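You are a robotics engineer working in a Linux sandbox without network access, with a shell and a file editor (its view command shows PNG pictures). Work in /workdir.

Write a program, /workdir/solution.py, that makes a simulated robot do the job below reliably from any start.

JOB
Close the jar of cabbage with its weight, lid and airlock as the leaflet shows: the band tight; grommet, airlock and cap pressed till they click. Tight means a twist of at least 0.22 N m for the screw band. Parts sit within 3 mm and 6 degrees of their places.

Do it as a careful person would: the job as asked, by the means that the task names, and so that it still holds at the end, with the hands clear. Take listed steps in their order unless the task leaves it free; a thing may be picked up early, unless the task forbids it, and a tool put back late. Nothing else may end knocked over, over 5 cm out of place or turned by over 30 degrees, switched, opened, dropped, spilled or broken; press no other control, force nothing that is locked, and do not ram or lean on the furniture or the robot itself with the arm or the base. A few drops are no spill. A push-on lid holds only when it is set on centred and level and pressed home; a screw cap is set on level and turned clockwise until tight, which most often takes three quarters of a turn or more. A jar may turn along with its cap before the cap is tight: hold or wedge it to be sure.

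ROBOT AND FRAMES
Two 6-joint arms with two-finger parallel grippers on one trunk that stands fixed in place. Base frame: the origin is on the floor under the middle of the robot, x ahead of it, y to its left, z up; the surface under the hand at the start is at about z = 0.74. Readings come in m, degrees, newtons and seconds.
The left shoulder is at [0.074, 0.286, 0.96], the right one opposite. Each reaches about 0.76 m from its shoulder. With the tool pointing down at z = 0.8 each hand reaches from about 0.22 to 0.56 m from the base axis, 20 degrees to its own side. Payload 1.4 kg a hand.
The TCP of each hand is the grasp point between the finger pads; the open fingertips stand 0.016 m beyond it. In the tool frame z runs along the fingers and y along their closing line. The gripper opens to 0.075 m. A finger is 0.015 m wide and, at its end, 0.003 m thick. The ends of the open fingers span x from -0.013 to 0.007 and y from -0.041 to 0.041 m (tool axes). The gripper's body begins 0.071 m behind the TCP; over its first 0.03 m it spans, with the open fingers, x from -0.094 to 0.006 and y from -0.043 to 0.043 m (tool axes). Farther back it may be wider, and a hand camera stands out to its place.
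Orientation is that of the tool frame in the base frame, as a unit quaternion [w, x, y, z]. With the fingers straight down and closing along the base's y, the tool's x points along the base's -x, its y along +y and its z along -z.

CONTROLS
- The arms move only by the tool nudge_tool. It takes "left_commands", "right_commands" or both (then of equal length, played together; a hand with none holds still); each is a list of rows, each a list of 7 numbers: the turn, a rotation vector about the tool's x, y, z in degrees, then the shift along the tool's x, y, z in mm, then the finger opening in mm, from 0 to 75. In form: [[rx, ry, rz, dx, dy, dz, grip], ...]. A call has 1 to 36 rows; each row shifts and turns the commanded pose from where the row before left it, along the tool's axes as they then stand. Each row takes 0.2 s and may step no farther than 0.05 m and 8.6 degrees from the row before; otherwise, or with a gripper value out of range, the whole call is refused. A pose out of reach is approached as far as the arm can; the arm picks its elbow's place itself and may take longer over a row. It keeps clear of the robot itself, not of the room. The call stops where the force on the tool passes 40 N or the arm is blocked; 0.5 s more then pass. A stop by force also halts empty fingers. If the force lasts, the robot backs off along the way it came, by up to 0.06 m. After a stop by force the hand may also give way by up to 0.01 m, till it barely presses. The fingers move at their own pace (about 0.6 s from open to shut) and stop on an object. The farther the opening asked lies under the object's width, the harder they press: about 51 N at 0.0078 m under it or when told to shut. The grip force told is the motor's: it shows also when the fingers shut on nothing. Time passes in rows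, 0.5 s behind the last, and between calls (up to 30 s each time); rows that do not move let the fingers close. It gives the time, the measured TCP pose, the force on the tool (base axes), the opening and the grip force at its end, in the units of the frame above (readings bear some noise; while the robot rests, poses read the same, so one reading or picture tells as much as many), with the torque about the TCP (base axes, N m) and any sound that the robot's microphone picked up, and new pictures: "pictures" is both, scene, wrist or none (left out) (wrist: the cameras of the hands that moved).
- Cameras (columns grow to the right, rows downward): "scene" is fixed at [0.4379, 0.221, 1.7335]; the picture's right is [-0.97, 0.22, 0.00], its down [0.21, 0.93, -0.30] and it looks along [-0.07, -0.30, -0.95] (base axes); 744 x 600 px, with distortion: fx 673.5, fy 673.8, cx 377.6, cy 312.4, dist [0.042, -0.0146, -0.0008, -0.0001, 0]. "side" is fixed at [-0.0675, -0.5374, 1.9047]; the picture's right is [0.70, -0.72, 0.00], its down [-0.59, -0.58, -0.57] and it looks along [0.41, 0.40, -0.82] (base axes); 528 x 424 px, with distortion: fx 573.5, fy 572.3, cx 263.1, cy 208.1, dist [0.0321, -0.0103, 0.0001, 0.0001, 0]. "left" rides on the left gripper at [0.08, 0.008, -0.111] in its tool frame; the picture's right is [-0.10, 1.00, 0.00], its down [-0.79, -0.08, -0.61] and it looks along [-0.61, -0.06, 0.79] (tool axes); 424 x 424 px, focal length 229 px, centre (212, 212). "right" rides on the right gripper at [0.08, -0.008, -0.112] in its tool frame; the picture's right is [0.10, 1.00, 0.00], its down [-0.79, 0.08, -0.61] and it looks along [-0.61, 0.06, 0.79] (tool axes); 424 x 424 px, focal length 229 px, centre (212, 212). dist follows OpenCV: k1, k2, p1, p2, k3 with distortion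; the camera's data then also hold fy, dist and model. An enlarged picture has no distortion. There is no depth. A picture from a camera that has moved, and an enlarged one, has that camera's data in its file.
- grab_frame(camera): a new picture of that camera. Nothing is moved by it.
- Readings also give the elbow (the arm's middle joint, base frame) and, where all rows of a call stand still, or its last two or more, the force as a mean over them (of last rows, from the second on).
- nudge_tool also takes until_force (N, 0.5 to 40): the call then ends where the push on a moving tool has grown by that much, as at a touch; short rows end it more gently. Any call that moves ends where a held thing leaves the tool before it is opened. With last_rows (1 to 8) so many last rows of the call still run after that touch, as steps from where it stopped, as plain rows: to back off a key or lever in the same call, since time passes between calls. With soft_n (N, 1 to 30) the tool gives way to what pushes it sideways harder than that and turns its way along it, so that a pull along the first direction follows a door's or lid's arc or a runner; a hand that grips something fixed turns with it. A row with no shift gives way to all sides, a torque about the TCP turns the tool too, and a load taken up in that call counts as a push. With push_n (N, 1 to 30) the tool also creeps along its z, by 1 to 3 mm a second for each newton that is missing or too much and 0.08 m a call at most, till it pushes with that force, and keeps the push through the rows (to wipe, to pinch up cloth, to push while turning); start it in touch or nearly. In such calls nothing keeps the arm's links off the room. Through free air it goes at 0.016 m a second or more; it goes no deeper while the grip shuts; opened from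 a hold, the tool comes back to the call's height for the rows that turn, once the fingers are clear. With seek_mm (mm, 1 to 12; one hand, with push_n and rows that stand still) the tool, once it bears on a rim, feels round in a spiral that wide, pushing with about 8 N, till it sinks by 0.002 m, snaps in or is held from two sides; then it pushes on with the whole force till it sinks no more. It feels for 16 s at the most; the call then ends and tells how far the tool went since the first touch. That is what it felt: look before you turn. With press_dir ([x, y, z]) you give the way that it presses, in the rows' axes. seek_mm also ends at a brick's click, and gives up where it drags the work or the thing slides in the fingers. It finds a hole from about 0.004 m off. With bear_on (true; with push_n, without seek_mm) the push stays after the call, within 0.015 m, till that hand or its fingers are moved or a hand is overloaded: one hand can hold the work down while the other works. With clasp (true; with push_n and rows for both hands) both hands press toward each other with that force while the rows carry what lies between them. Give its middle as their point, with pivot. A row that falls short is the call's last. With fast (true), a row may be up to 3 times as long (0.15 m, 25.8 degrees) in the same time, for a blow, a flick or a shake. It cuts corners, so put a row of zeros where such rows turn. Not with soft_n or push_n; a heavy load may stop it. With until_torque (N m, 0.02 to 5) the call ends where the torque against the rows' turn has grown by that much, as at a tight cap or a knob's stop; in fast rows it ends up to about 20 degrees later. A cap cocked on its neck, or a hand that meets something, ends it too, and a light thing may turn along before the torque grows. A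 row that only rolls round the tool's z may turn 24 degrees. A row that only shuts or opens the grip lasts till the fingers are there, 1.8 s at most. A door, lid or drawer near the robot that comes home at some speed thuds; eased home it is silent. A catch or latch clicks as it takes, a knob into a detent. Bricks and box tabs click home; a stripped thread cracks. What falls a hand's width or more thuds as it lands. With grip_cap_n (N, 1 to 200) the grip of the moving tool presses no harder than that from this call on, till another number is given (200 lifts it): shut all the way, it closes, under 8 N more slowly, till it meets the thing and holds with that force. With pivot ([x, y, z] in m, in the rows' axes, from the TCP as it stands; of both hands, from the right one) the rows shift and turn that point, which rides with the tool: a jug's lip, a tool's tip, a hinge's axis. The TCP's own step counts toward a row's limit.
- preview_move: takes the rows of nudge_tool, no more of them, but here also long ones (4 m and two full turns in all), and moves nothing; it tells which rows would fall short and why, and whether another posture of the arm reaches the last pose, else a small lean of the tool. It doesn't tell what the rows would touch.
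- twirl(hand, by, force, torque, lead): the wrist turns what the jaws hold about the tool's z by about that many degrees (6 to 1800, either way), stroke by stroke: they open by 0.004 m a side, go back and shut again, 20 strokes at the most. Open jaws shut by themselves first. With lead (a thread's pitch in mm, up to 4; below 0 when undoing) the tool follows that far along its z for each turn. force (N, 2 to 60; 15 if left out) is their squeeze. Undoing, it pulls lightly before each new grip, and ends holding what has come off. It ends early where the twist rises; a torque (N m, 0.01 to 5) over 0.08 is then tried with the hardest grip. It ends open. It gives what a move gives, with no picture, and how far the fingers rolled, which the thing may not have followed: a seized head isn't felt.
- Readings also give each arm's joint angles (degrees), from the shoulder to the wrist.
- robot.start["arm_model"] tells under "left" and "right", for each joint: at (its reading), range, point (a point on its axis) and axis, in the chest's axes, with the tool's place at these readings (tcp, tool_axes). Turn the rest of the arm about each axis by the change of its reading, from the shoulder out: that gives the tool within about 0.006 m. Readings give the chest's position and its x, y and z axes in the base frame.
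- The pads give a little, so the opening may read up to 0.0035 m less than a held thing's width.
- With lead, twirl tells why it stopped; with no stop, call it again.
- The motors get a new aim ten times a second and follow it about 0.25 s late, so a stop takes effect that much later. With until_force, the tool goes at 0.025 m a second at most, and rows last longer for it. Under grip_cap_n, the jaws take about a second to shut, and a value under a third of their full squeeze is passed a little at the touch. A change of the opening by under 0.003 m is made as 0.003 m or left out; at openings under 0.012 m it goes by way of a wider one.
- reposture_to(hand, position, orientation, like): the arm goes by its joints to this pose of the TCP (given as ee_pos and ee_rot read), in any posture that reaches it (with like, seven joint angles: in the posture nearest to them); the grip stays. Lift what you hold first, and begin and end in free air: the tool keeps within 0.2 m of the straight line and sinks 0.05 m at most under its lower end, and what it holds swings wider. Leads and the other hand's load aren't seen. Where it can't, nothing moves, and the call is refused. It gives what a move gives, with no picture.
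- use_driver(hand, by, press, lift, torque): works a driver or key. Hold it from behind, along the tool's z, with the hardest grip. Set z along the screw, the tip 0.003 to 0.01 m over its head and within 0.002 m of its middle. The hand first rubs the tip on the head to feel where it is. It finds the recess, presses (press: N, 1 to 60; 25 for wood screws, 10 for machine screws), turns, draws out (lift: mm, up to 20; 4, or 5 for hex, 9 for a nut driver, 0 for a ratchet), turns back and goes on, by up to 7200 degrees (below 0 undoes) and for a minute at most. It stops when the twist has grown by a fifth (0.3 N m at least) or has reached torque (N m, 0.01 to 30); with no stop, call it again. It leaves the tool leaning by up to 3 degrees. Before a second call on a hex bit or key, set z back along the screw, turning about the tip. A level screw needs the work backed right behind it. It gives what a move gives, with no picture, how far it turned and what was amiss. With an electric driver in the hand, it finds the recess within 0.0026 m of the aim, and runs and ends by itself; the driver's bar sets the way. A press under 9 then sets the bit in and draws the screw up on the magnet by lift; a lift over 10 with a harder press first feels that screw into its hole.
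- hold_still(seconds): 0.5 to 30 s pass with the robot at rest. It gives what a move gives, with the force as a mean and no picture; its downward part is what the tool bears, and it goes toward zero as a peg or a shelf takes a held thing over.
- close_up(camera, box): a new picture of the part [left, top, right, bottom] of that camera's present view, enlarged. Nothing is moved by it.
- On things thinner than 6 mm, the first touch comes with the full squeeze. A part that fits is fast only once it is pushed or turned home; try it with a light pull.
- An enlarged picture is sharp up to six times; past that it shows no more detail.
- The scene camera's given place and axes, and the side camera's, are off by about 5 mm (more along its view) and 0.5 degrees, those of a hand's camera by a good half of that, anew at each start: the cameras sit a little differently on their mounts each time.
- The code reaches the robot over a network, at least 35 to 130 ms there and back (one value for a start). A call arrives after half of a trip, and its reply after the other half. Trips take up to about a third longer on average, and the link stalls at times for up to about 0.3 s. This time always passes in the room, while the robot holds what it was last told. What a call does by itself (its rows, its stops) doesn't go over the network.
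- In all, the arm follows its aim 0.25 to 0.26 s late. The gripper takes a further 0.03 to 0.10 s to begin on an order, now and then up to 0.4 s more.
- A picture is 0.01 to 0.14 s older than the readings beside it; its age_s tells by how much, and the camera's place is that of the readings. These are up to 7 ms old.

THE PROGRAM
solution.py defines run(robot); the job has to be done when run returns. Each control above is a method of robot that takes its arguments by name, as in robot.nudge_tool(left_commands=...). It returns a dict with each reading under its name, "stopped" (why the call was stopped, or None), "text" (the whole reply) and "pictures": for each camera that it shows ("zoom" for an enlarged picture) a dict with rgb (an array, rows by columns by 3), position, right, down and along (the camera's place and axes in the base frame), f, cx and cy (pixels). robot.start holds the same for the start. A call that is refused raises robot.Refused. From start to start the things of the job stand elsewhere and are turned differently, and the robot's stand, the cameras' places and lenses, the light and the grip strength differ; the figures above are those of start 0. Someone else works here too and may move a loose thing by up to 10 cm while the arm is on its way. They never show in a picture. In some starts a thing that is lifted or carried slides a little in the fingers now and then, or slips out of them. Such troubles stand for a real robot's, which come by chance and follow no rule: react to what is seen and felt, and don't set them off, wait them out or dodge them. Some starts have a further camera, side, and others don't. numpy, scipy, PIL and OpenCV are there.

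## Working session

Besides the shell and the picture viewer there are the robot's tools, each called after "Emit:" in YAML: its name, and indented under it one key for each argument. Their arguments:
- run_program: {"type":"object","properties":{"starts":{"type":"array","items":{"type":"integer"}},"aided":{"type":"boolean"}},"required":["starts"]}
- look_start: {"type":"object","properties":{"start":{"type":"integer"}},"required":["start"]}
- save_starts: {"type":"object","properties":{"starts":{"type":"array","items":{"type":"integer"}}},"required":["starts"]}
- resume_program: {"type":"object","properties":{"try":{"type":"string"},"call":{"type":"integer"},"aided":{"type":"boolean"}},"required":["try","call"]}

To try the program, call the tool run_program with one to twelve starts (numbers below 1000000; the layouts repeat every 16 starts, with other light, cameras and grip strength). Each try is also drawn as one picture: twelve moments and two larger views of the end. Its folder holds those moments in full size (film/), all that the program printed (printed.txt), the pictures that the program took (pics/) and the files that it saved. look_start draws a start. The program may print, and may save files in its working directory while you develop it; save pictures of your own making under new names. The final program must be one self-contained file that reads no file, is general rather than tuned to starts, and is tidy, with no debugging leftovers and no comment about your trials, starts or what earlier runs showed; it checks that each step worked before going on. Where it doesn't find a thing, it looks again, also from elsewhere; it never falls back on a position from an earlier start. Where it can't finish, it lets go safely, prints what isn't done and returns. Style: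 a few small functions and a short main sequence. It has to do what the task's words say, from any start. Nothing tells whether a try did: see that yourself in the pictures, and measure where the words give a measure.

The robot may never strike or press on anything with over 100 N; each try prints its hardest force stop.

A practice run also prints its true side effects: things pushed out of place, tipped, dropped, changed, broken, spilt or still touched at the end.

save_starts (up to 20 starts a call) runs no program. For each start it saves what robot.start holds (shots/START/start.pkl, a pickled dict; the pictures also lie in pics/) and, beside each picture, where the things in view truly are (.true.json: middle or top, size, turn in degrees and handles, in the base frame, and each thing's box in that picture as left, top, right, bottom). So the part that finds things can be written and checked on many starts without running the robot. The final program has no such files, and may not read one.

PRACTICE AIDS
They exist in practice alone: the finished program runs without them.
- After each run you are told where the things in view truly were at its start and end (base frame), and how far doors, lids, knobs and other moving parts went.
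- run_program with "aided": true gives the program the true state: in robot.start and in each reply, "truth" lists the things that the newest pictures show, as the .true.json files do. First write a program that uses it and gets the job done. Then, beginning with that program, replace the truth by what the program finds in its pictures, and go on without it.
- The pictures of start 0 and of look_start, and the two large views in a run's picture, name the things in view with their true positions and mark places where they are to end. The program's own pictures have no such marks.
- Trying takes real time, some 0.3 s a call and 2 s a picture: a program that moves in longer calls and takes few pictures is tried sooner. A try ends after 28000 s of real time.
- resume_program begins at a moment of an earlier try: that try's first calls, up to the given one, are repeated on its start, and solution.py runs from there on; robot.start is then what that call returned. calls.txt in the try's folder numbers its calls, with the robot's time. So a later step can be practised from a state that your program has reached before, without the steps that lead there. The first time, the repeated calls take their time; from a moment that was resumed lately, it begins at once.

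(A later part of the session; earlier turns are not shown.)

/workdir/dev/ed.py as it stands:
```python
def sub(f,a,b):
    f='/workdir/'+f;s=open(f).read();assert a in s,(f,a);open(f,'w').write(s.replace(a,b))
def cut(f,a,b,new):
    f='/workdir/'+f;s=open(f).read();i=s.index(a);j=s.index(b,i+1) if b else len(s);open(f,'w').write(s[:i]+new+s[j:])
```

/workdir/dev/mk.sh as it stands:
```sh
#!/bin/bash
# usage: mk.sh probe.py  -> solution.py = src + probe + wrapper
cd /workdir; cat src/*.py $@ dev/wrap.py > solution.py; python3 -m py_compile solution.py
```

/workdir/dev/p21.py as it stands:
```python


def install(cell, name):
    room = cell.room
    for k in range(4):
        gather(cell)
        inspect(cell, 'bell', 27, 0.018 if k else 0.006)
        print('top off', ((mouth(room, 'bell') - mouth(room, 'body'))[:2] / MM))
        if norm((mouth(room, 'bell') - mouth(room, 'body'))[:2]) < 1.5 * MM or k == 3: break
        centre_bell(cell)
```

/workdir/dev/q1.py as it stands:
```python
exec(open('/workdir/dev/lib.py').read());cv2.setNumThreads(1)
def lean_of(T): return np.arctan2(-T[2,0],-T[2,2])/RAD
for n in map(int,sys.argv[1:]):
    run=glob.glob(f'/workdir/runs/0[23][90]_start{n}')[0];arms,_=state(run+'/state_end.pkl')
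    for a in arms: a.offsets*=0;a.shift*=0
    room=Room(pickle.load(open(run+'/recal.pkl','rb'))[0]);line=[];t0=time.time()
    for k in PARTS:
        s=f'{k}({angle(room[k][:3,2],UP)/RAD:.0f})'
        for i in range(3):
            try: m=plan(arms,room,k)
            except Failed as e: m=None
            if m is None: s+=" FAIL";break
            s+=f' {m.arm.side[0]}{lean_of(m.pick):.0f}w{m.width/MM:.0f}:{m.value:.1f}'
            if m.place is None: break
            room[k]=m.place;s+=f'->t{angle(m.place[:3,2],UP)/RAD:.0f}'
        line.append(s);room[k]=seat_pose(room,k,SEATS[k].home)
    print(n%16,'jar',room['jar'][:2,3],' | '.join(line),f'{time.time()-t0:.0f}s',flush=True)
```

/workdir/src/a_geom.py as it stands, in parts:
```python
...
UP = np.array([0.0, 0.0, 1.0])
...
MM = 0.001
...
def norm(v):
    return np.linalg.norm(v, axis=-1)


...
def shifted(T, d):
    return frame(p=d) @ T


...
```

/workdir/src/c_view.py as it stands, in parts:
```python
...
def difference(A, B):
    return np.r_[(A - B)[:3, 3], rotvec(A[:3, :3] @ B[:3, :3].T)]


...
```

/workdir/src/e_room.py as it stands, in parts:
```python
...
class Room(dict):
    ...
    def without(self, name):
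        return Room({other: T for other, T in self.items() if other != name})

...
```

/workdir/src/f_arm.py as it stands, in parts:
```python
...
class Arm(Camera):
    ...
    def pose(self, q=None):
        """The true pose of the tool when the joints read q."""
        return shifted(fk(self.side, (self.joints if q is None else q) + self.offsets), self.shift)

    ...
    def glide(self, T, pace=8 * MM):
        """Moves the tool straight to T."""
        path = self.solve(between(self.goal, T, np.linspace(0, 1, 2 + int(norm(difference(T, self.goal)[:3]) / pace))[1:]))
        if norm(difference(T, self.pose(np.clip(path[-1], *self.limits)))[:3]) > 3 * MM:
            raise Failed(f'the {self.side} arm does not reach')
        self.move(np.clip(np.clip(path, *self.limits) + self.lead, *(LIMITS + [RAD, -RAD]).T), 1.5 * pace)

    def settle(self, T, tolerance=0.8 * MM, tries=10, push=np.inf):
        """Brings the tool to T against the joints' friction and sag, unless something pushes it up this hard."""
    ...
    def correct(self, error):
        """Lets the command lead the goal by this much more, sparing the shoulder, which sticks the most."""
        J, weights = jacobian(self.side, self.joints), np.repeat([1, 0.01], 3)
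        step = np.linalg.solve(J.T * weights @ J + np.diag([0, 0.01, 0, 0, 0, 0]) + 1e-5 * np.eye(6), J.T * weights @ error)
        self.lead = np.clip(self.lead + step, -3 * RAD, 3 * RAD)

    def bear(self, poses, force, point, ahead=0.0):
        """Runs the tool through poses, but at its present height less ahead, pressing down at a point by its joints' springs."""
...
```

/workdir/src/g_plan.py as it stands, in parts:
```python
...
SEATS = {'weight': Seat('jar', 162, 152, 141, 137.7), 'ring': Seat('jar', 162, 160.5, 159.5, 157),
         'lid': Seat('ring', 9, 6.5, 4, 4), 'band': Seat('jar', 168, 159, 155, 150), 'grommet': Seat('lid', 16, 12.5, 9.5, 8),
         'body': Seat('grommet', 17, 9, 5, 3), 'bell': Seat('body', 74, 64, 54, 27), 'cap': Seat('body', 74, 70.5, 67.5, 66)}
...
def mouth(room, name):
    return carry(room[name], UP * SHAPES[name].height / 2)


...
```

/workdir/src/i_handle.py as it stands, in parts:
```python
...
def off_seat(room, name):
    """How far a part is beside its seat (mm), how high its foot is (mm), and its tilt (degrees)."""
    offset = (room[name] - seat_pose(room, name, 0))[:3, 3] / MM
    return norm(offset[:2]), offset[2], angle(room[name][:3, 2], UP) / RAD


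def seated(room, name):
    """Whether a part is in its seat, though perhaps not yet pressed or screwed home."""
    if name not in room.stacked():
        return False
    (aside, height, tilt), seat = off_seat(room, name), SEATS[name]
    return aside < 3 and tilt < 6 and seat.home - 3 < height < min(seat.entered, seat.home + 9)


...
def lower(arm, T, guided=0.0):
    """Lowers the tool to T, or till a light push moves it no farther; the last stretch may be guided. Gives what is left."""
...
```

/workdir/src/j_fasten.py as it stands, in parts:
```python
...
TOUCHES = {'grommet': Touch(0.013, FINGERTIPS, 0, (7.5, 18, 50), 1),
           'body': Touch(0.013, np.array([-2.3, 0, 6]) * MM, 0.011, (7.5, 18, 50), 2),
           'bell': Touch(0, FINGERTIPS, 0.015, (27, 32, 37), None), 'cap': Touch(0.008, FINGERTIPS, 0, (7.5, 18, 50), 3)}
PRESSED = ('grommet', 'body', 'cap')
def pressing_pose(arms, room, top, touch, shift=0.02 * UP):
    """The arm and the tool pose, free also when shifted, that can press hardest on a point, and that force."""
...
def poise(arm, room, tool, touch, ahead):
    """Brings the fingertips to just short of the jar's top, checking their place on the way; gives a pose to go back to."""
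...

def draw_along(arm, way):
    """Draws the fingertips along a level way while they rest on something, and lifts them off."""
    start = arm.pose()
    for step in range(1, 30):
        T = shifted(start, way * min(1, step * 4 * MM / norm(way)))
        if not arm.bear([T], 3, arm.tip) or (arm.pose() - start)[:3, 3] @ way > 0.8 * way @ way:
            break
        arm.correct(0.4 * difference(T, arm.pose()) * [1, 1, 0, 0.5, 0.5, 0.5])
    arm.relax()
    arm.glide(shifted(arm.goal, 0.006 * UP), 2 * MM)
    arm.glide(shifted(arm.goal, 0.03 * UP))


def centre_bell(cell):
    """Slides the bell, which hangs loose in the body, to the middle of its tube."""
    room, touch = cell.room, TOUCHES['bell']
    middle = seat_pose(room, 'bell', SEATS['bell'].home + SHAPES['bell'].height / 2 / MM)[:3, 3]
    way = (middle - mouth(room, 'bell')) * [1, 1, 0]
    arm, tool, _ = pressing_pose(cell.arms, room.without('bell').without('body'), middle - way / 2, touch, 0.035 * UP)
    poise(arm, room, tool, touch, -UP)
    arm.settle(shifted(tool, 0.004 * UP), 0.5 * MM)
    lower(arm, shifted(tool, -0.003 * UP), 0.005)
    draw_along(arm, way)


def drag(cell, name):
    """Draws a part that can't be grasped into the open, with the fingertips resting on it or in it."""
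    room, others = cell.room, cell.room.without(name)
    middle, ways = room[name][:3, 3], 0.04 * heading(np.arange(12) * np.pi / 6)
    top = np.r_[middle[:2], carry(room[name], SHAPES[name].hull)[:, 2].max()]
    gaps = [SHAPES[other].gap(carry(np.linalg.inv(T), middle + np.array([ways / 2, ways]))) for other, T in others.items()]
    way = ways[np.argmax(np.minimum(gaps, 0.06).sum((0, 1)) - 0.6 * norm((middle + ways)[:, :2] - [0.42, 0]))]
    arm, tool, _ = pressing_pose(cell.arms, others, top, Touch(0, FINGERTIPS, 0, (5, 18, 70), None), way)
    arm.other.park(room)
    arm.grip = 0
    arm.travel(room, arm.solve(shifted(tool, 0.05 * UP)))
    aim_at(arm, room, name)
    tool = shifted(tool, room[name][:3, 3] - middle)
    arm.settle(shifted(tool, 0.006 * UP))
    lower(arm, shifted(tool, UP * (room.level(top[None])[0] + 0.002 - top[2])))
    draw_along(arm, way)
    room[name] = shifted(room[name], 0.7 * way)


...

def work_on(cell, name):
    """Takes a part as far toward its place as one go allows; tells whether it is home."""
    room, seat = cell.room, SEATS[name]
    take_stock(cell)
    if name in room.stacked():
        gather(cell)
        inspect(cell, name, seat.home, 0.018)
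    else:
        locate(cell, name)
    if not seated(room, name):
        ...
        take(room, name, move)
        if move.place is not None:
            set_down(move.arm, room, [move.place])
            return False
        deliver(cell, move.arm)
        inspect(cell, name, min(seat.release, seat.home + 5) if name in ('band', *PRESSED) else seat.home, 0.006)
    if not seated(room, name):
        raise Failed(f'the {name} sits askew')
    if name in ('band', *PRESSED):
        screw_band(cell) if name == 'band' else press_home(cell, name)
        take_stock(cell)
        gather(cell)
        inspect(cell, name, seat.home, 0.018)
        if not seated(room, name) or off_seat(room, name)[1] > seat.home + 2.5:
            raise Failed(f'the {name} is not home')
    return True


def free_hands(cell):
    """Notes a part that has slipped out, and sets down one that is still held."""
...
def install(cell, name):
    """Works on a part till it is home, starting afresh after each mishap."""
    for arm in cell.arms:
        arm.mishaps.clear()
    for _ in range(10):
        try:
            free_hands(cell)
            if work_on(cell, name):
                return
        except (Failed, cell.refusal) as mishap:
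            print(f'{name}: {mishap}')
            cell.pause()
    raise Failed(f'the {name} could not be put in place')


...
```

```bash
cd /workdir && cat runs/038_start85/out.txt | grep -v "register\|measure" | cut -c1-200; cat runs/038_start85/bear.txt | head -24 | cut -c1-80
```

```text
===== bell 815 cpu 1
  [819] INSPECT bell [ 2.5 27.   2.9] TRUE [  3.   0. 199.] t2
top off [ 3.29 -0.29]
  [819] pressing left lean 32 most 10
  [846] lowered, left 2.4 [ 0.  -0.   3.2 -0.7 -0.6  0.6]
  [864] INSPECT bell [ 2.7 27.1  0.3] TRUE [  2.   1. 199.] t0
top off [2.55 0.76]
  [864] pressing left lean 32 most 10
  [899] lowered, left 2.4 [-0.9 -0.7  3.7 -0.6 -0.4 -0.2]
  [916] INSPECT bell [ 1.6 27.4  0.3] TRUE [ -1.   2. 199.] t0
top off [-0.68  1.41]
  [916] pressing left lean 32 most 10
  [942] lowered, left 3.2 [-0.5 -0.   4.3 -0.6 -0.4  0.3]
  [962] INSPECT bell [ 0.6 27.2  0.2] TRUE [ -1.   1. 199.] t0
top off [-0.41  0.48]
the jar is closed
calls 965 cpu 32
839 lower 0 True [-0.2  0.4  4.2 -0.  -0.   0.1] [0.9, -0.5, 0.8] [0.04, 0.04, -
840 lower 0 True [ 0.5  0.2  3.3 -0.2 -0.   0.1] [1.6, -1.4, 1.9] [0.04, -0.01, 
841 lower 1 True [-0.1 -0.1  3.1 -0.4 -0.3  0.2] [0.6, 0.7, 2.8] [-0.01, -0.02, 
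842 lower 2 True [ 0.1  0.3  3.1 -0.4 -0.4  0.4] [1.3, -0.8, 3.8] [0.04, 0.06, 0
843 lower 3 True [-0.2  0.2  3.1 -0.3 -0.4  0.3] [1.0, -1.7, 4.5] [0.02, -0.03, 
844 lower 4 True [ 0.3  0.6  2.7 -0.3 -0.4  0.4] [0.6, -0.7, 4.9] [0.04, -0.01, 
845 lower 5 True [ 0.6  1.1  2.4 -0.3 -0.5  0.5] [-0.2, -1.0, 5.9] [0.0, 0.0, 0.
847 draw_along 3 True [ 2.3 -0.4 -0.1 -0.3 -0.5  0.2] [2.4, -2.8, 4.3] [-0.01, 0
848 draw_along 3 True [ 2.2 -0.3 -0.3 -0.3 -0.4  0.2] [0.0, 0.6, 2.1] [0.02, 0.0
849 draw_along 3 True [ 2.  -0.4 -0.3 -0.3 -0.4  0.2] [1.2, -0.8, 3.1] [0.01, -0
850 draw_along 3 True [ 1.3  0.3 -0.4 -0.1 -0.5  0.2] [-0.6, 1.1, 2.5] [-0.09, -
851 draw_along 3 True [ 0.9  0.5 -0.4 -0.1 -0.3  0.3] [0.6, -0.5, 2.0] [-0.02, -
852 draw_along 3 True [ 0.9  0.4 -0.4 -0.  -0.4  0.3] [1.2, -1.0, 3.2] [-0.02, -
853 draw_along 3 True [ 0.9  0.4 -0.4 -0.  -0.4  0.3] [0.5, -0.6, 3.2] [0.0, 0.0
854 draw_along 3 True [ 0.7  0.6 -0.5 -0.1 -0.3  0.3] [2.0, -0.4, 2.6] [-0.01, -
855 draw_along 3 True [ 0.7  0.5 -0.5 -0.1 -0.3  0.3] [0.5, -0.9, 2.9] [-0.06, 0
856 draw_along 3 True [ 0.7  0.5 -0.5 -0.1 -0.3  0.3] [1.0, -0.6, 3.4] [-0.06, 0
857 draw_along 3 True [ 0.5  0.4 -0.5 -0.  -0.4  0.1] [2.3, -1.0, 4.3] [0.0, 0.0
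891 lower 0 True [ 0.3 -0.2  4.6  0.1  0.2  0. ] [0.5, -0.7, 0.1] [0.01, 0.01, 0
892 lower 0 True [ 0.1 -0.1  3.6 -0.1  0.   0.1] [1.4, -2.0, 1.6] [0.01, -0.01, 
893 lower 0 True [-0.2 -1.4  3.7 -0.4 -0.3 -0.2] [2.2, -2.0, 2.1] [0.01, 0.03, 0
894 lower 1 True [ 0.5 -0.3  3.1 -0.5 -0.4  0.1] [0.0, -0.1, 0.0] [-0.01, 0.0, 0
895 lower 2 True [ 0.4 -0.3  3.  -0.4 -0.5  0. ] [0.3, -1.7, 2.1] [0.03, -0.01, 
896 lower 3 True [ 0.4 -0.2  2.7 -0.3 -0.4  0.1] [1.3, -1.4, 2.9] [-0.03, -0.02,
```

```bash
cd /workdir && python3 - <<'EOF'
import glob,re,numpy as np
rows=[]
for d in sorted(glob.glob('runs/033_start*')):
    part=None
    for l in open(d+'/out.txt'):
        if l.startswith('====='): part=l.split()[1]
        m=re.search(r'lowered, left (\S+) \[(.*)\]',l)
        if m:
            v=np.array(m[2].split(),float);rows.append((d[-2:],part,float(m[1]),v[2]-float(m[1]),np.hypot(*v[:2])))
pop=np.array([r[3] for r in rows]);print(len(rows),np.percentile(pop,[5,25,50,75,90,95,100]).round(1))
print([(r[0],r[1],r[2],round(r[3],1),round(r[4],1)) for r in rows if r[3]>1.5])
print('aside',np.percentile([r[4] for r in rows],[25,50,75,90,100]).round(1))
EOF
grep -n "relax" src/*.py
```

```text
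104 [-0.5  0.2  0.6  1.2  2.1  2.8  5.6]
[('80', 'body', 2.9, np.float64(1.7), np.float64(0.6)), ('81', 'weight', -0.6, np.float64(3.6), np.float64(1.0)), ('81', 'grommet', 0.3, np.float64(1.8), np.float64(1.3)), ('82', 'bell', -0.4, np.float64(2.1), np.float64(1.5)), ('84', 'body', -1.9, np.float64(3.5), np.float64(0.3)), ('84', 'cap', -1.8, np.float64(2.4), np.float64(0.6)), ('85', 'body', -1.2, np.float64(1.7), np.float64(0.2)), ('86', 'lid', 6.8, np.float64(5.6), np.float64(3.2)), ('86', 'lid', 2.8, np.float64(1.8), np.float64(5.1)), ('87', 'lid', 0.9, np.float64(2.5), np.float64(0.4)), ('87', 'grommet', -0.1, np.float64(2.0), np.float64(2.2)), ('88', 'ring', -0.6, np.float64(2.0), np.float64(0.7)), ('88', 'band', 7.9, np.float64(2.1), np.float64(1.5)), ('93', 'band', 0.4, np.float64(2.0), np.float64(0.9)), ('93', 'grommet', 0.1, np.float64(1.6), np.float64(1.7)), ('93', 'grommet', 5.5, np.float64(2.8), np.float64(1.4)), ('93', 'cap', 0.4, np.float64(1.7), np.float64(0.6)), ('94', 'grommet', 5.3, np.float64(1.8), np.float64(1.0)), ('94', 'grommet', -3.3, np.float64(2.4), np.float64(0.5)), ('94', 'bell', 17.4, np.float64(1.8), np.float64(0.4)), ('94', 'bell', 17.0, np.float64(3.5), np.float64(1.6)), ('94', 'bell', 0.2, np.float64(4.0), np.float64(0.2))]
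aside [0.5 0.9 1.4 2.1 5.1]
src/f_arm.py:157:    def relax(self):
src/h_find.py:22:            arm.relax()
src/i_handle.py:144:    arm.relax()
src/j_fasten.py:57:    arm.relax()
src/j_fasten.py:72:    arm.relax()
src/j_fasten.py:154:        arm.relax()
```

```bash
cd /workdir && cat > /tmp/e4.py <<'EOF'
exec(open('/workdir/dev/ed.py').read())
f='src/j_fasten.py'
cut(f,'def draw_along(','def centre_bell','''def draw_along(arm, tool, way):
    """Sets the fingertips down on something, draws them along a level way and lifts them off."""
    arm.settle(shifted(tool, 0.004 * UP), 0.5 * MM)
    for force in np.arange(0.5, 5, 0.5):
        if (arm.pose() - tool)[2, 3] > 0.7 * MM:
            arm.bear([tool], force, arm.tip, MM)
    start, lead = arm.pose(), arm.lead
    for step in range(1, 30):
        T = shifted(start, way * min(1, step * 4 * MM / norm(way)))
        if not arm.bear([T], 3.5, arm.tip) or norm((arm.pose() - start)[:2, 3] - way[:2]) < 0.25 * norm(way):
            break
        arm.correct(0.5 * difference(T, arm.pose()) * [1, 1, 0, 0.5, 0.5, 0.5])
    end, arm.lead = arm.pose(), lead
    arm.bear([end], 3, arm.tip)
    arm.glide(shifted(end, 0.03 * UP))


''')
cut(f,'''    arm.settle(shifted(tool, 0.004 * UP), 0.5 * MM)
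    lower(arm, shifted(tool, -0.003''','def drag(','''    draw_along(arm, tool, way)


''')
cut(f,'''    tool = shifted(tool, room[name][:3, 3] - middle)''','''    room[name] = shifted(room[name], 0.7''','''    draw_along(arm, shifted(tool, room[name][:3, 3] - middle), way)
''')
EOF
python3 /tmp/e4.py; dev/mk.sh dev/p21.py; cat dev/resume.txt
```

```text
033_start85 cap bell
```

Emit:
resume_program:
  try: "033_start85"
  call: 815
  aided: true

```text
start 85: the program ran to its end; ended at 1393 s after 144 calls; force stops 0; side effects: none; picture: runs/039_start85/film.png
truly, at the start (base frame, m): fermenting jar middle [0.402, -0.075, 0.821], turned -90.0 degrees; clay weight middle [0.439, 0.07, 0.768], turned -146.0 degrees; sealing ring middle [0.495, 0.211, 0.759], turned 119.0 degrees; pierced lid middle [0.351, 0.116, 0.766], turned -9.0 degrees; float bell middle [0.417, -0.177, 0.756], turned -102.0 degrees; screw band middle [0.388, 0.182, 0.768], turned -101.0 degrees; rubber grommet middle [0.376, -0.223, 0.758], turned -92.0 degrees; airlock body middle [0.318, -0.214, 0.757], turned -171.0 degrees; airlock cap middle [0.38, -0.336, 0.759], turned 109.0 degrees; airlock board middle [0.411, -0.26, 0.749], turned -92.0 degrees; lid board middle [0.425, 0.128, 0.749], turned -101.0 degrees
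truly, at the end (base frame, m): fermenting jar middle [0.347, -0.073, 0.821], turned -100.0 degrees; clay weight middle [0.347, -0.073, 0.888], turned -168.0 degrees; pierced lid middle [0.347, -0.072, 0.909], turned -36.0 degrees; float bell middle [0.348, -0.072, 0.955], turned -71.0 degrees; screw band middle [0.347, -0.073, 0.9], turned 38.0 degrees; rubber grommet middle [0.347, -0.072, 0.918], turned -59.0 degrees; airlock body middle [0.347, -0.072, 0.949], turned -154.0 degrees; airlock cap middle [0.38, -0.336, 0.759], turned 111.0 degrees
```

```bash
cd /workdir && d=$(ls -d runs/*_start85 | tail -1); cat $d/out.txt | grep -v "register\|measure" | cut -c1-200; cat $d/bear.txt | head -22 | cut -c1-60;  echo "033_start93 cap bell" > dev/resume.txt
```

```text
===== bell 815 cpu 1
  [819] INSPECT bell [ 3.  27.   3.1] TRUE [  3.   0. 199.] t1
top off [ 3.71 -0.11]
  [819] pressing left lean 32 most 10
  [868] INSPECT bell [ 2.3 27.1  0.5] TRUE [  2.   1. 199.] t0
top off [2.21 0.9 ]
  [868] pressing left lean 32 most 10
  [909] INSPECT bell [ 2.2 27.2  0.4] TRUE [  2.   1. 199.] t0
top off [2.04 0.75]
  [909] pressing left lean 32 most 10
  [956] INSPECT bell [ 2.  27.1  0.3] TRUE [  1.   1. 199.] t0
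top off [1.6  1.07]
the jar is closed
calls 959 cpu 31
853 draw_along 0.5 True [-1.5  1.3  2.7  0.1  0.2  0. ] [0.8
854 draw_along 1.0 True [-1.7  1.4  1.3  0.1  0.2  0. ] [1.9
855 draw_along 1.5 True [-1.1  1.8  0.6  0.3  0.2  0.1] [-0.
856 draw_along 3.5 True [ 1.7 -0.7 -0.5 -0.1 -0.2 -0. ] [-0.
857 draw_along 3.5 True [ 1.8 -0.7 -0.4 -0.1 -0.2 -0. ] [0.5
858 draw_along 3.5 True [ 1.6 -0.7 -0.4 -0.1 -0.2 -0. ] [0.8
859 draw_along 3.5 True [ 1.5 -0.6 -0.4 -0.3 -0.3 -0.2] [2.5
860 draw_along 3.5 True [ 1.4 -0.6 -0.5 -0.3 -0.3 -0.2] [2.9
861 draw_along 3.5 True [ 1.3 -0.7 -0.5 -0.3 -0.3 -0.2] [2.2
862 draw_along 3.5 True [ 0.6 -0.1 -0.5 -0.3 -0.2  0.1] [1.4
863 draw_along 3 True [ 1.   0.6  0.2 -0.1 -0.1  0. ] [1.8, 
890 draw_along 0.5 True [-1.1  1.5  1.5  0.1 -0.  -0.1] [2.0
891 draw_along 1.0 True [-0.5  3.   0.9  0.4  0.1  0.1] [0.3
892 draw_along 1.5 True [-0.9  2.9  0.6  0.5 -0.   0.2] [1.1
893 draw_along 3.5 True [ 1.4  1.  -0.1  0.3 -0.1 -0. ] [3.1
894 draw_along 3.5 True [ 1.3  1.1 -0.4  0.1 -0.3 -0.1] [1.7
895 draw_along 3.5 True [ 1.2  1.  -0.4  0.1 -0.3 -0.2] [2.2
896 draw_along 3.5 True [ 1.2  0.7 -0.3  0.2 -0.5 -0.1] [2.2
897 draw_along 3.5 True [ 1.1  0.7 -0.3  0.2 -0.5 -0.1] [2.3
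898 draw_along 3.5 True [ 0.9  0.6 -0.2  0.2 -0.2  0.3] [1.7
899 draw_along 3.5 True [ 0.9  0.6 -0.2  0.2 -0.2  0.3] [1.9
900 draw_along 3.5 True [ 0.9  0.6 -0.4  0.2 -0.3  0.2] [-1.
```

Emit:
resume_program:
  try: "033_start93"
  call: 930
  aided: true

```text
start 93: the program ran to its end; ended at 1757 s after 184 calls; force stops 0; side effects: none; picture: runs/040_start93/film.png
truly, at the start (base frame, m): fermenting jar middle [0.568, -0.128, 0.821], turned -14.0 degrees; clay weight middle [0.61, 0.067, 0.768], turned 160.0 degrees; sealing ring middle [0.54, 0.174, 0.762], turned 158.0 degrees; pierced lid middle [0.468, 0.041, 0.766], turned 166.0 degrees; float bell middle [0.562, -0.24, 0.774], turned 83.0 degrees; screw band middle [0.438, 0.148, 0.768], turned 118.0 degrees; rubber grommet middle [0.497, -0.275, 0.758], turned -88.0 degrees; airlock body middle [0.593, -0.445, 0.757], turned -167.0 degrees; airlock cap middle [0.512, -0.328, 0.764], turned -137.0 degrees; airlock board middle [0.534, -0.309, 0.749], turned -88.0 degrees; lid board middle [0.517, 0.087, 0.749], turned -71.0 degrees
truly, at the end (base frame, m): fermenting jar middle [0.57, -0.128, 0.821], turned -22.0 degrees; clay weight middle [0.569, -0.129, 0.888], turned 127.0 degrees; pierced lid middle [0.57, -0.128, 0.909], turned 133.0 degrees; float bell middle [0.571, -0.129, 0.955], turned -58.0 degrees; screw band middle [0.57, -0.128, 0.9], turned -115.0 degrees; rubber grommet middle [0.57, -0.128, 0.918], turned -35.0 degrees; airlock body middle [0.57, -0.128, 0.949], turned -38.0 degrees; airlock cap middle [0.511, -0.328, 0.764], turned -137.0 degrees
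```

```bash
cd /workdir && d=$(ls -d runs/*_start93 | tail -1); cat $d/out.txt | grep -v "register\|measure" | cut -c1-200; cat $d/bear.txt | head -22 | cut -c1-60
```

```text
===== bell 930 cpu 1
  [934] INSPECT bell [ 1.9 27.   5.4] TRUE [  2.   0. 199.] t6
top off [ 3.21 -1.22]
  [934] pressing right lean 35 most 10
  [990] INSPECT bell [ 2.8 26.9  0.5] TRUE [  3.  -1. 199.] t1
top off [ 2.61 -1.44]
  [990] pressing right lean 35 most 10
  [1055] INSPECT bell [ 2.  26.9  0.7] TRUE [  1.  -1. 199.] t0
top off [ 1.07 -1.49]
  [1055] pressing right lean 35 most 10
  [1110] INSPECT bell [ 1.9 26.9  0.7] TRUE [  1.  -1. 199.] t0
top off [ 0.83 -1.51]
the jar is closed
calls 1114 cpu 32
974 draw_along 0.5 True [-1.3 -0.7  4.4 -0.1  0.2  0.1] [-2.
975 draw_along 1.0 True [-1.6 -0.7  2.6 -0.1  0.4  0.1] [0.5
976 draw_along 1.5 True [-2.5 -0.8  0.9 -0.2  0.5  0.2] [1.3
977 draw_along 2.0 True [-2.3 -1.3  0.6 -0.2  0.4  0.1] [2.0
978 draw_along 3.5 True [ 2.3 -1.  -0.5  0.2 -0.3  0.2] [-1.
979 draw_along 3.5 True [ 1.8  0.5 -0.5  0.1 -0.3  0.1] [2.7
980 draw_along 3.5 True [ 1.6  0.6 -0.8  0.1 -0.4  0.2] [0.2
981 draw_along 3.5 True [ 1.6  0.7 -0.6  0.1 -0.4  0.2] [1.3
982 draw_along 3.5 True [ 1.5  0.6 -0.4  0.1 -0.5  0.2] [2.7
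983 draw_along 3.5 True [ 0.5  0.2 -0.4  0.2 -0.3  0.2] [4.0
984 draw_along 3 True [ 0.5 -0.5 -0.2  0.  -0.  -0. ] [-1.2,
1037 draw_along 0.5 True [-1.  -0.2  1.9 -0.   0.3 -0.2] [2.
1038 draw_along 1.0 True [-1.3  0.1  1.4 -0.1  0.1 -0. ] [-1
1039 draw_along 1.5 True [-1.  -0.4  1.6 -0.1  0.1 -0. ] [2.
1040 draw_along 2.0 True [-0.9 -0.7  1.3 -0.1  0.2 -0. ] [0.
1041 draw_along 2.5 True [-1.9 -0.2  1.2 -0.1  0.3  0.1] [0.
1042 draw_along 3.0 True [-2.6 -1.3  0.6 -0.3  0.6 -0. ] [-2
1043 draw_along 3.5 True [ 2.3  0.1  0.3  0.1 -0.2  0.3] [3.
1044 draw_along 3.5 True [ 2.1 -0.2 -0.1 -0.  -0.4  0.2] [0.
1045 draw_along 3.5 True [ 2.   0.   0.2 -0.  -0.4  0.2] [3.
1046 draw_along 3.5 True [ 1.8  0.1  0.2  0.  -0.6  0.2] [1.
1047 draw_along 3.5 True [ 1.8 -0.1  0.1 -0.  -0.5  0.2] [1.
```

```bash
cd /workdir && cat > /tmp/e5.py <<'EOF'
exec(open('/workdir/dev/ed.py').read())
f='src/j_fasten.py'
cut(f,'def centre_bell','def drag(','''def centre_bell(cell):
    """Slides the bell, which hangs loose in the body, toward the middle of its tube."""
    room, touch = cell.room, TOUCHES['bell']
    way = 1.4 * (mouth(room, 'body') - mouth(room, 'bell')) * [1, 1, 0]
    start = np.r_[mouth(room, 'body')[:2], mouth(room, 'bell')[2]] - way / 2
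    arm, tool, _ = pressing_pose(cell.arms, room.without('bell').without('body'), start, touch, 0.035 * UP)
    poise(arm, room, tool, touch, -UP)
    draw_along(arm, tool, way)


''')
sub(f,'''def work_on(cell, name):
    """Takes a part as far toward its place as one go allows; tells whether it is home."""''','''def work_on(cell, name, goes_left):
    """Takes a part as far toward its place as one go allows; tells whether it is home."""''')
sub(f,'''    if name in ('band', *PRESSED):
        screw''','''    if name == 'bell' and goes_left > 3 and norm((mouth(room, 'bell') - mouth(room, 'body'))[:2]) > 2.3 * MM:
        centre_bell(cell)
        return False
    if name in ('band', *PRESSED):
        screw''')
sub(f,'''    for _ in range(10):
        try:
            free_hands(cell)
            if work_on(cell, name):''','''    for goes_left in range(12, 0, -1):
        try:
            free_hands(cell)
            if work_on(cell, name, goes_left):''')
f='src/i_handle.py'
sub(f,'''    (aside, height, tilt), seat = off_seat(room, name), SEATS[name]
    return aside < 3 and tilt < 6 and''','''    (aside, height, tilt), seat, play = off_seat(room, name), SEATS[name], 2 if name == 'bell' else 1
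    return aside < 3 * play and tilt < 6 * play and''')
EOF
python3 /tmp/e5.py; rm -f dev/resume.txt; dev/mk.sh; awk '/===== bell/,/===== cap/' runs/033_start94/out.txt | grep -v register | cut -c1-150 | sed -n 5,40p; awk '$1>930 && $1<1000' runs/033_start94/bear.txt | cut -c1-90 | head -30
```

```text
  [807] plan left lean 84 w 22.0 [12.43  5.54 -0.3 ] value 0.34 (array([ 0.32, -0.14,  0.75]), array([1., 0., 0.]))
  [812] aim bell 0.83 [-122.8 -151.7   -6.6] t88 TRUE [-120. -152.   -5.] t89
  [829] took bell width 20.3 12.5
  [845] lowered, left 0.4 [-1.   0.8  0.6  0.4  0.3 -0.4]
  [850] jar 0.67 [-0.    0.01] [0.488, -0.045, 0.821] -93.0 0
  [855] recognise bell 2 sh 0.88 ev 4.1 riv 1.3 t89 [ 0.32 -0.14]
  [855] located bell [-171.8  -92.7   -4.6] t89 TRUE [-172.  -94.   -6.] t89
  [855] plan right lean 78 w 22.0 [-8.18  0.   16.56] value 1.17 None
  [858] aim bell 0.77 [-173.1  -93.2   -4.6] t89 TRUE [-172.  -94.   -6.] t89
  [865] took bell width 21.0 13.9
  [871]   measure body [0.64, 0.74] moved [ 0.   0.1  0.1  0.3 -0.1] at [  0.4   0.6 173.4] t0 TRUE [  0.   0. 172.] t0
  [871]   measure bell [0.67, 0.62] moved [-1.8 -1.3  1.6  3.4 -0.1] at [ -1.1  -6.3 267. ] t4 TRUE [ -2.  -6. 266.] t2
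  [879]   measure body [0.68, 0.73] moved [ 0.   0.   0.  -0.1  0. ] at [  0.4   0.7 173.4] t0 TRUE [  0.   0. 172.] t0
  [879]   measure bell [0.73, 0.58] moved [ 0.2  0.4 -0.  -0.9 -0.6] at [ -0.8   1.8 251.5] t1 TRUE [ -2.   1. 250.] t3
  [887]   measure body [0.65, 0.72] moved [ 0.   0.  -0.  -0.1 -0. ] at [  0.5   0.7 173.4] t0 TRUE [  0.   0. 172.] t0
  [887]   measure bell [0.73, 0.54] moved [0.2 0.  0.1 0.8 0.3] at [  0.9  -1.6 251. ] t1 TRUE [  0.  -2. 250.] t3
  [898]   measure body [0.7, 0.74] moved [-0.   0.   0.   0.1  0. ] at [  0.5   0.7 173.4] t0 TRUE [  0.   0. 172.] t0
  [898]   measure bell [0.68, 0.57] moved [-0.2 -0.3 -0.1 -0.2  0.3] at [ -0.5   1.2 251.2] t1 TRUE [ -2.   1. 250.] t3
  [901]   measure body [0.69, 0.74] moved [-0.   0.   0.  -0.   0.1] at [  0.4   0.7 173.4] t0 TRUE [  0.   0. 172.] t0
  [901]   measure bell [0.71, 0.6] moved [-0.5  0.3 -0.2 -1.1 -1.3] at [ -1.3   1.2 251. ] t1 TRUE [ -2.   1. 249.] t3
  [910]   measure body [0.65, 0.71] moved [-0.   0.   0.   0.  -0.1] at [  0.4   0.7 173.5] t0 TRUE [  0.   0. 172.] t0
  [910]   measure bell [0.73, 0.55] moved [ 0.7 -0.1  0.2  1.1  1.4] at [  0.5  -0.7 252.3] t2 TRUE [ -1.  -1. 251.] t3
  [916]   measure body [0.66, 0.73] moved [-0.   0.   0.  -0.   0.1] at [  0.4   0.7 173.5] t0 TRUE [  0.   0. 172.] t0
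  [916]   measure bell [0.7, 0.57] moved [-0.1 -0.3  0.   0.2  0.1] at [  0.4  -0.1 251.6] t0 TRUE [ -1.   0. 250.] t3
  [924] lowered, left 17.4 [-0.4  0.  19.2 -0.3 -0.7  0.3]
  [931]   measure body [0.68, 0.73] moved [ 0.  0.  0.  0. -0.] at [  0.4   0.8 173.5] t0 TRUE [  0.   0. 172.] t0
  [931]   measure bell [0.71, 0.61] moved [-0.6 -0.1  0.3 -3.   2.4] at [ -1.2  -0.3 251.5] t4 TRUE [ -2.  -1. 250.] t7
  [942]   measure body [0.67, 0.72] moved [-0.   0.   0.   0.1  0. ] at [  0.4   0.8 173.5] t0 TRUE [  0.   0. 172.] t0
  [942]   measure bell [0.68, 0.61] moved [-0.1 -0.3 -0.   0.4  0.6] at [  0.4   0.  252.7] t1 TRUE [ -1.   0. 251.] t3
  [946]   measure body [0.71, 0.72] moved [-0.  0.  0.  0. -0.] at [  0.4   0.8 173.5] t0 TRUE [  0.   0. 172.] t0
  [946]   measure bell [0.64, 0.61] moved [ 0.4 -0.1 -0.2 -0.7  1.4] at [  0.6  -1.1 251.3] t2 TRUE [ -1.  -1. 250.] t3
  [949]   measure body [0.7, 0.71] moved [-0.  0.  0.  0.  0.] at [  0.4   0.8 173.5] t0 TRUE [  0.   0. 172.] t0
  [949]   measure bell [0.63, 0.51] moved [-1.1  0.   0.5  1.7 -5.4] at [ -1.2   0.2 252.5] t5 TRUE [ -2.   0. 251.] t2
  [954]   measure body [0.69, 0.73] moved [ 0.   0.   0.  -0.1 -0. ] at [  0.4   0.8 173.5] t0 TRUE [  0.   0. 172.] t0
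  [954]   measure bell [0.63, 0.54] moved [ 0.2 -0.1 -0.  -0.9  1.6] at [ -1.1   2.2 251.5] t2 TRUE [ -2.   2. 250.] t7
  [967]   measure body [0.71, 0.72] moved [-0.  0.  0.  0. -0.] at [  0.4   0.8 173.6] t0 TRUE [  0.   0. 172.] t0
968 lower 0 True [-0.4 -0.3 24.6  0.7 -0.3 -0.1] [0.5, -0.8, 0.1] [0.0, 0.01, 0.03] 21.0 
969 lower 1 True [-2.2 -0.9 20.4 -0.2  0.3 -0.2] [0.2, -0.9, 0.6] [-0.03, 0.02, 0.0] 21.0 
970 lower 1 True [-1.8 -0.8 20.2 -0.3  0.3 -0.1] [-0.4, -0.7, 0.7] [-0.01, -0.01, -0.02] 2
971 lower 2 True [-1.2 -1.  19.4 -0.3  0.4 -0.1] [-1.3, 0.2, 0.5] [-0.02, -0.01, 0.02] 21.
972 lower 3 True [-1.3 -0.1 19.1 -0.4  0.4 -0.1] [-1.1, -1.5, 2.9] [0.0, 0.05, 0.0] 21.0 
973 lower 4 True [-0.6 -0.2 18.1 -0.3  0.4 -0.1] [-0.1, -0.6, 2.3] [-0.06, 0.01, 0.03] 21.
974 lower 4 True [ 0.3  0.4 17.4 -0.3  0.2 -0.1] [-1.1, -1.0, 4.6] [-0.04, 0.04, 0.0] 21.0
975 lower 5 True [ 0.3  0.4 17.  -0.3  0.2 -0.1] [-0.6, 0.2, 4.4] [-0.04, 0.06, 0.0] 21.0 
```

```bash
cd /workdir && (timeout 300 python3 dev/q1.py 61 62 2>&1 | cut -c1-170 | tail -24)
```

```text
13 jar [ 0.57 -0.13] weight(0) r48w14:1.8 | ring(0) l54w7:1.2 | lid(0) r42w25:2.5 | band(0) r30w60:2.3 | grommet(0) r36w21:1.5 | body(90) r90w34:1.0 | bell(0) r42w22:1.6 
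14 jar [ 0.49 -0.05] weight(48) l54w14:1.6 | ring(0) l36w7:1.4 | lid(0) r24w25:2.6 | band(25) r54w60:1.9 | grommet(180) r144w14:-1.1->t90 l72w21:1.1 | body(0) r24w34:2.6 
```

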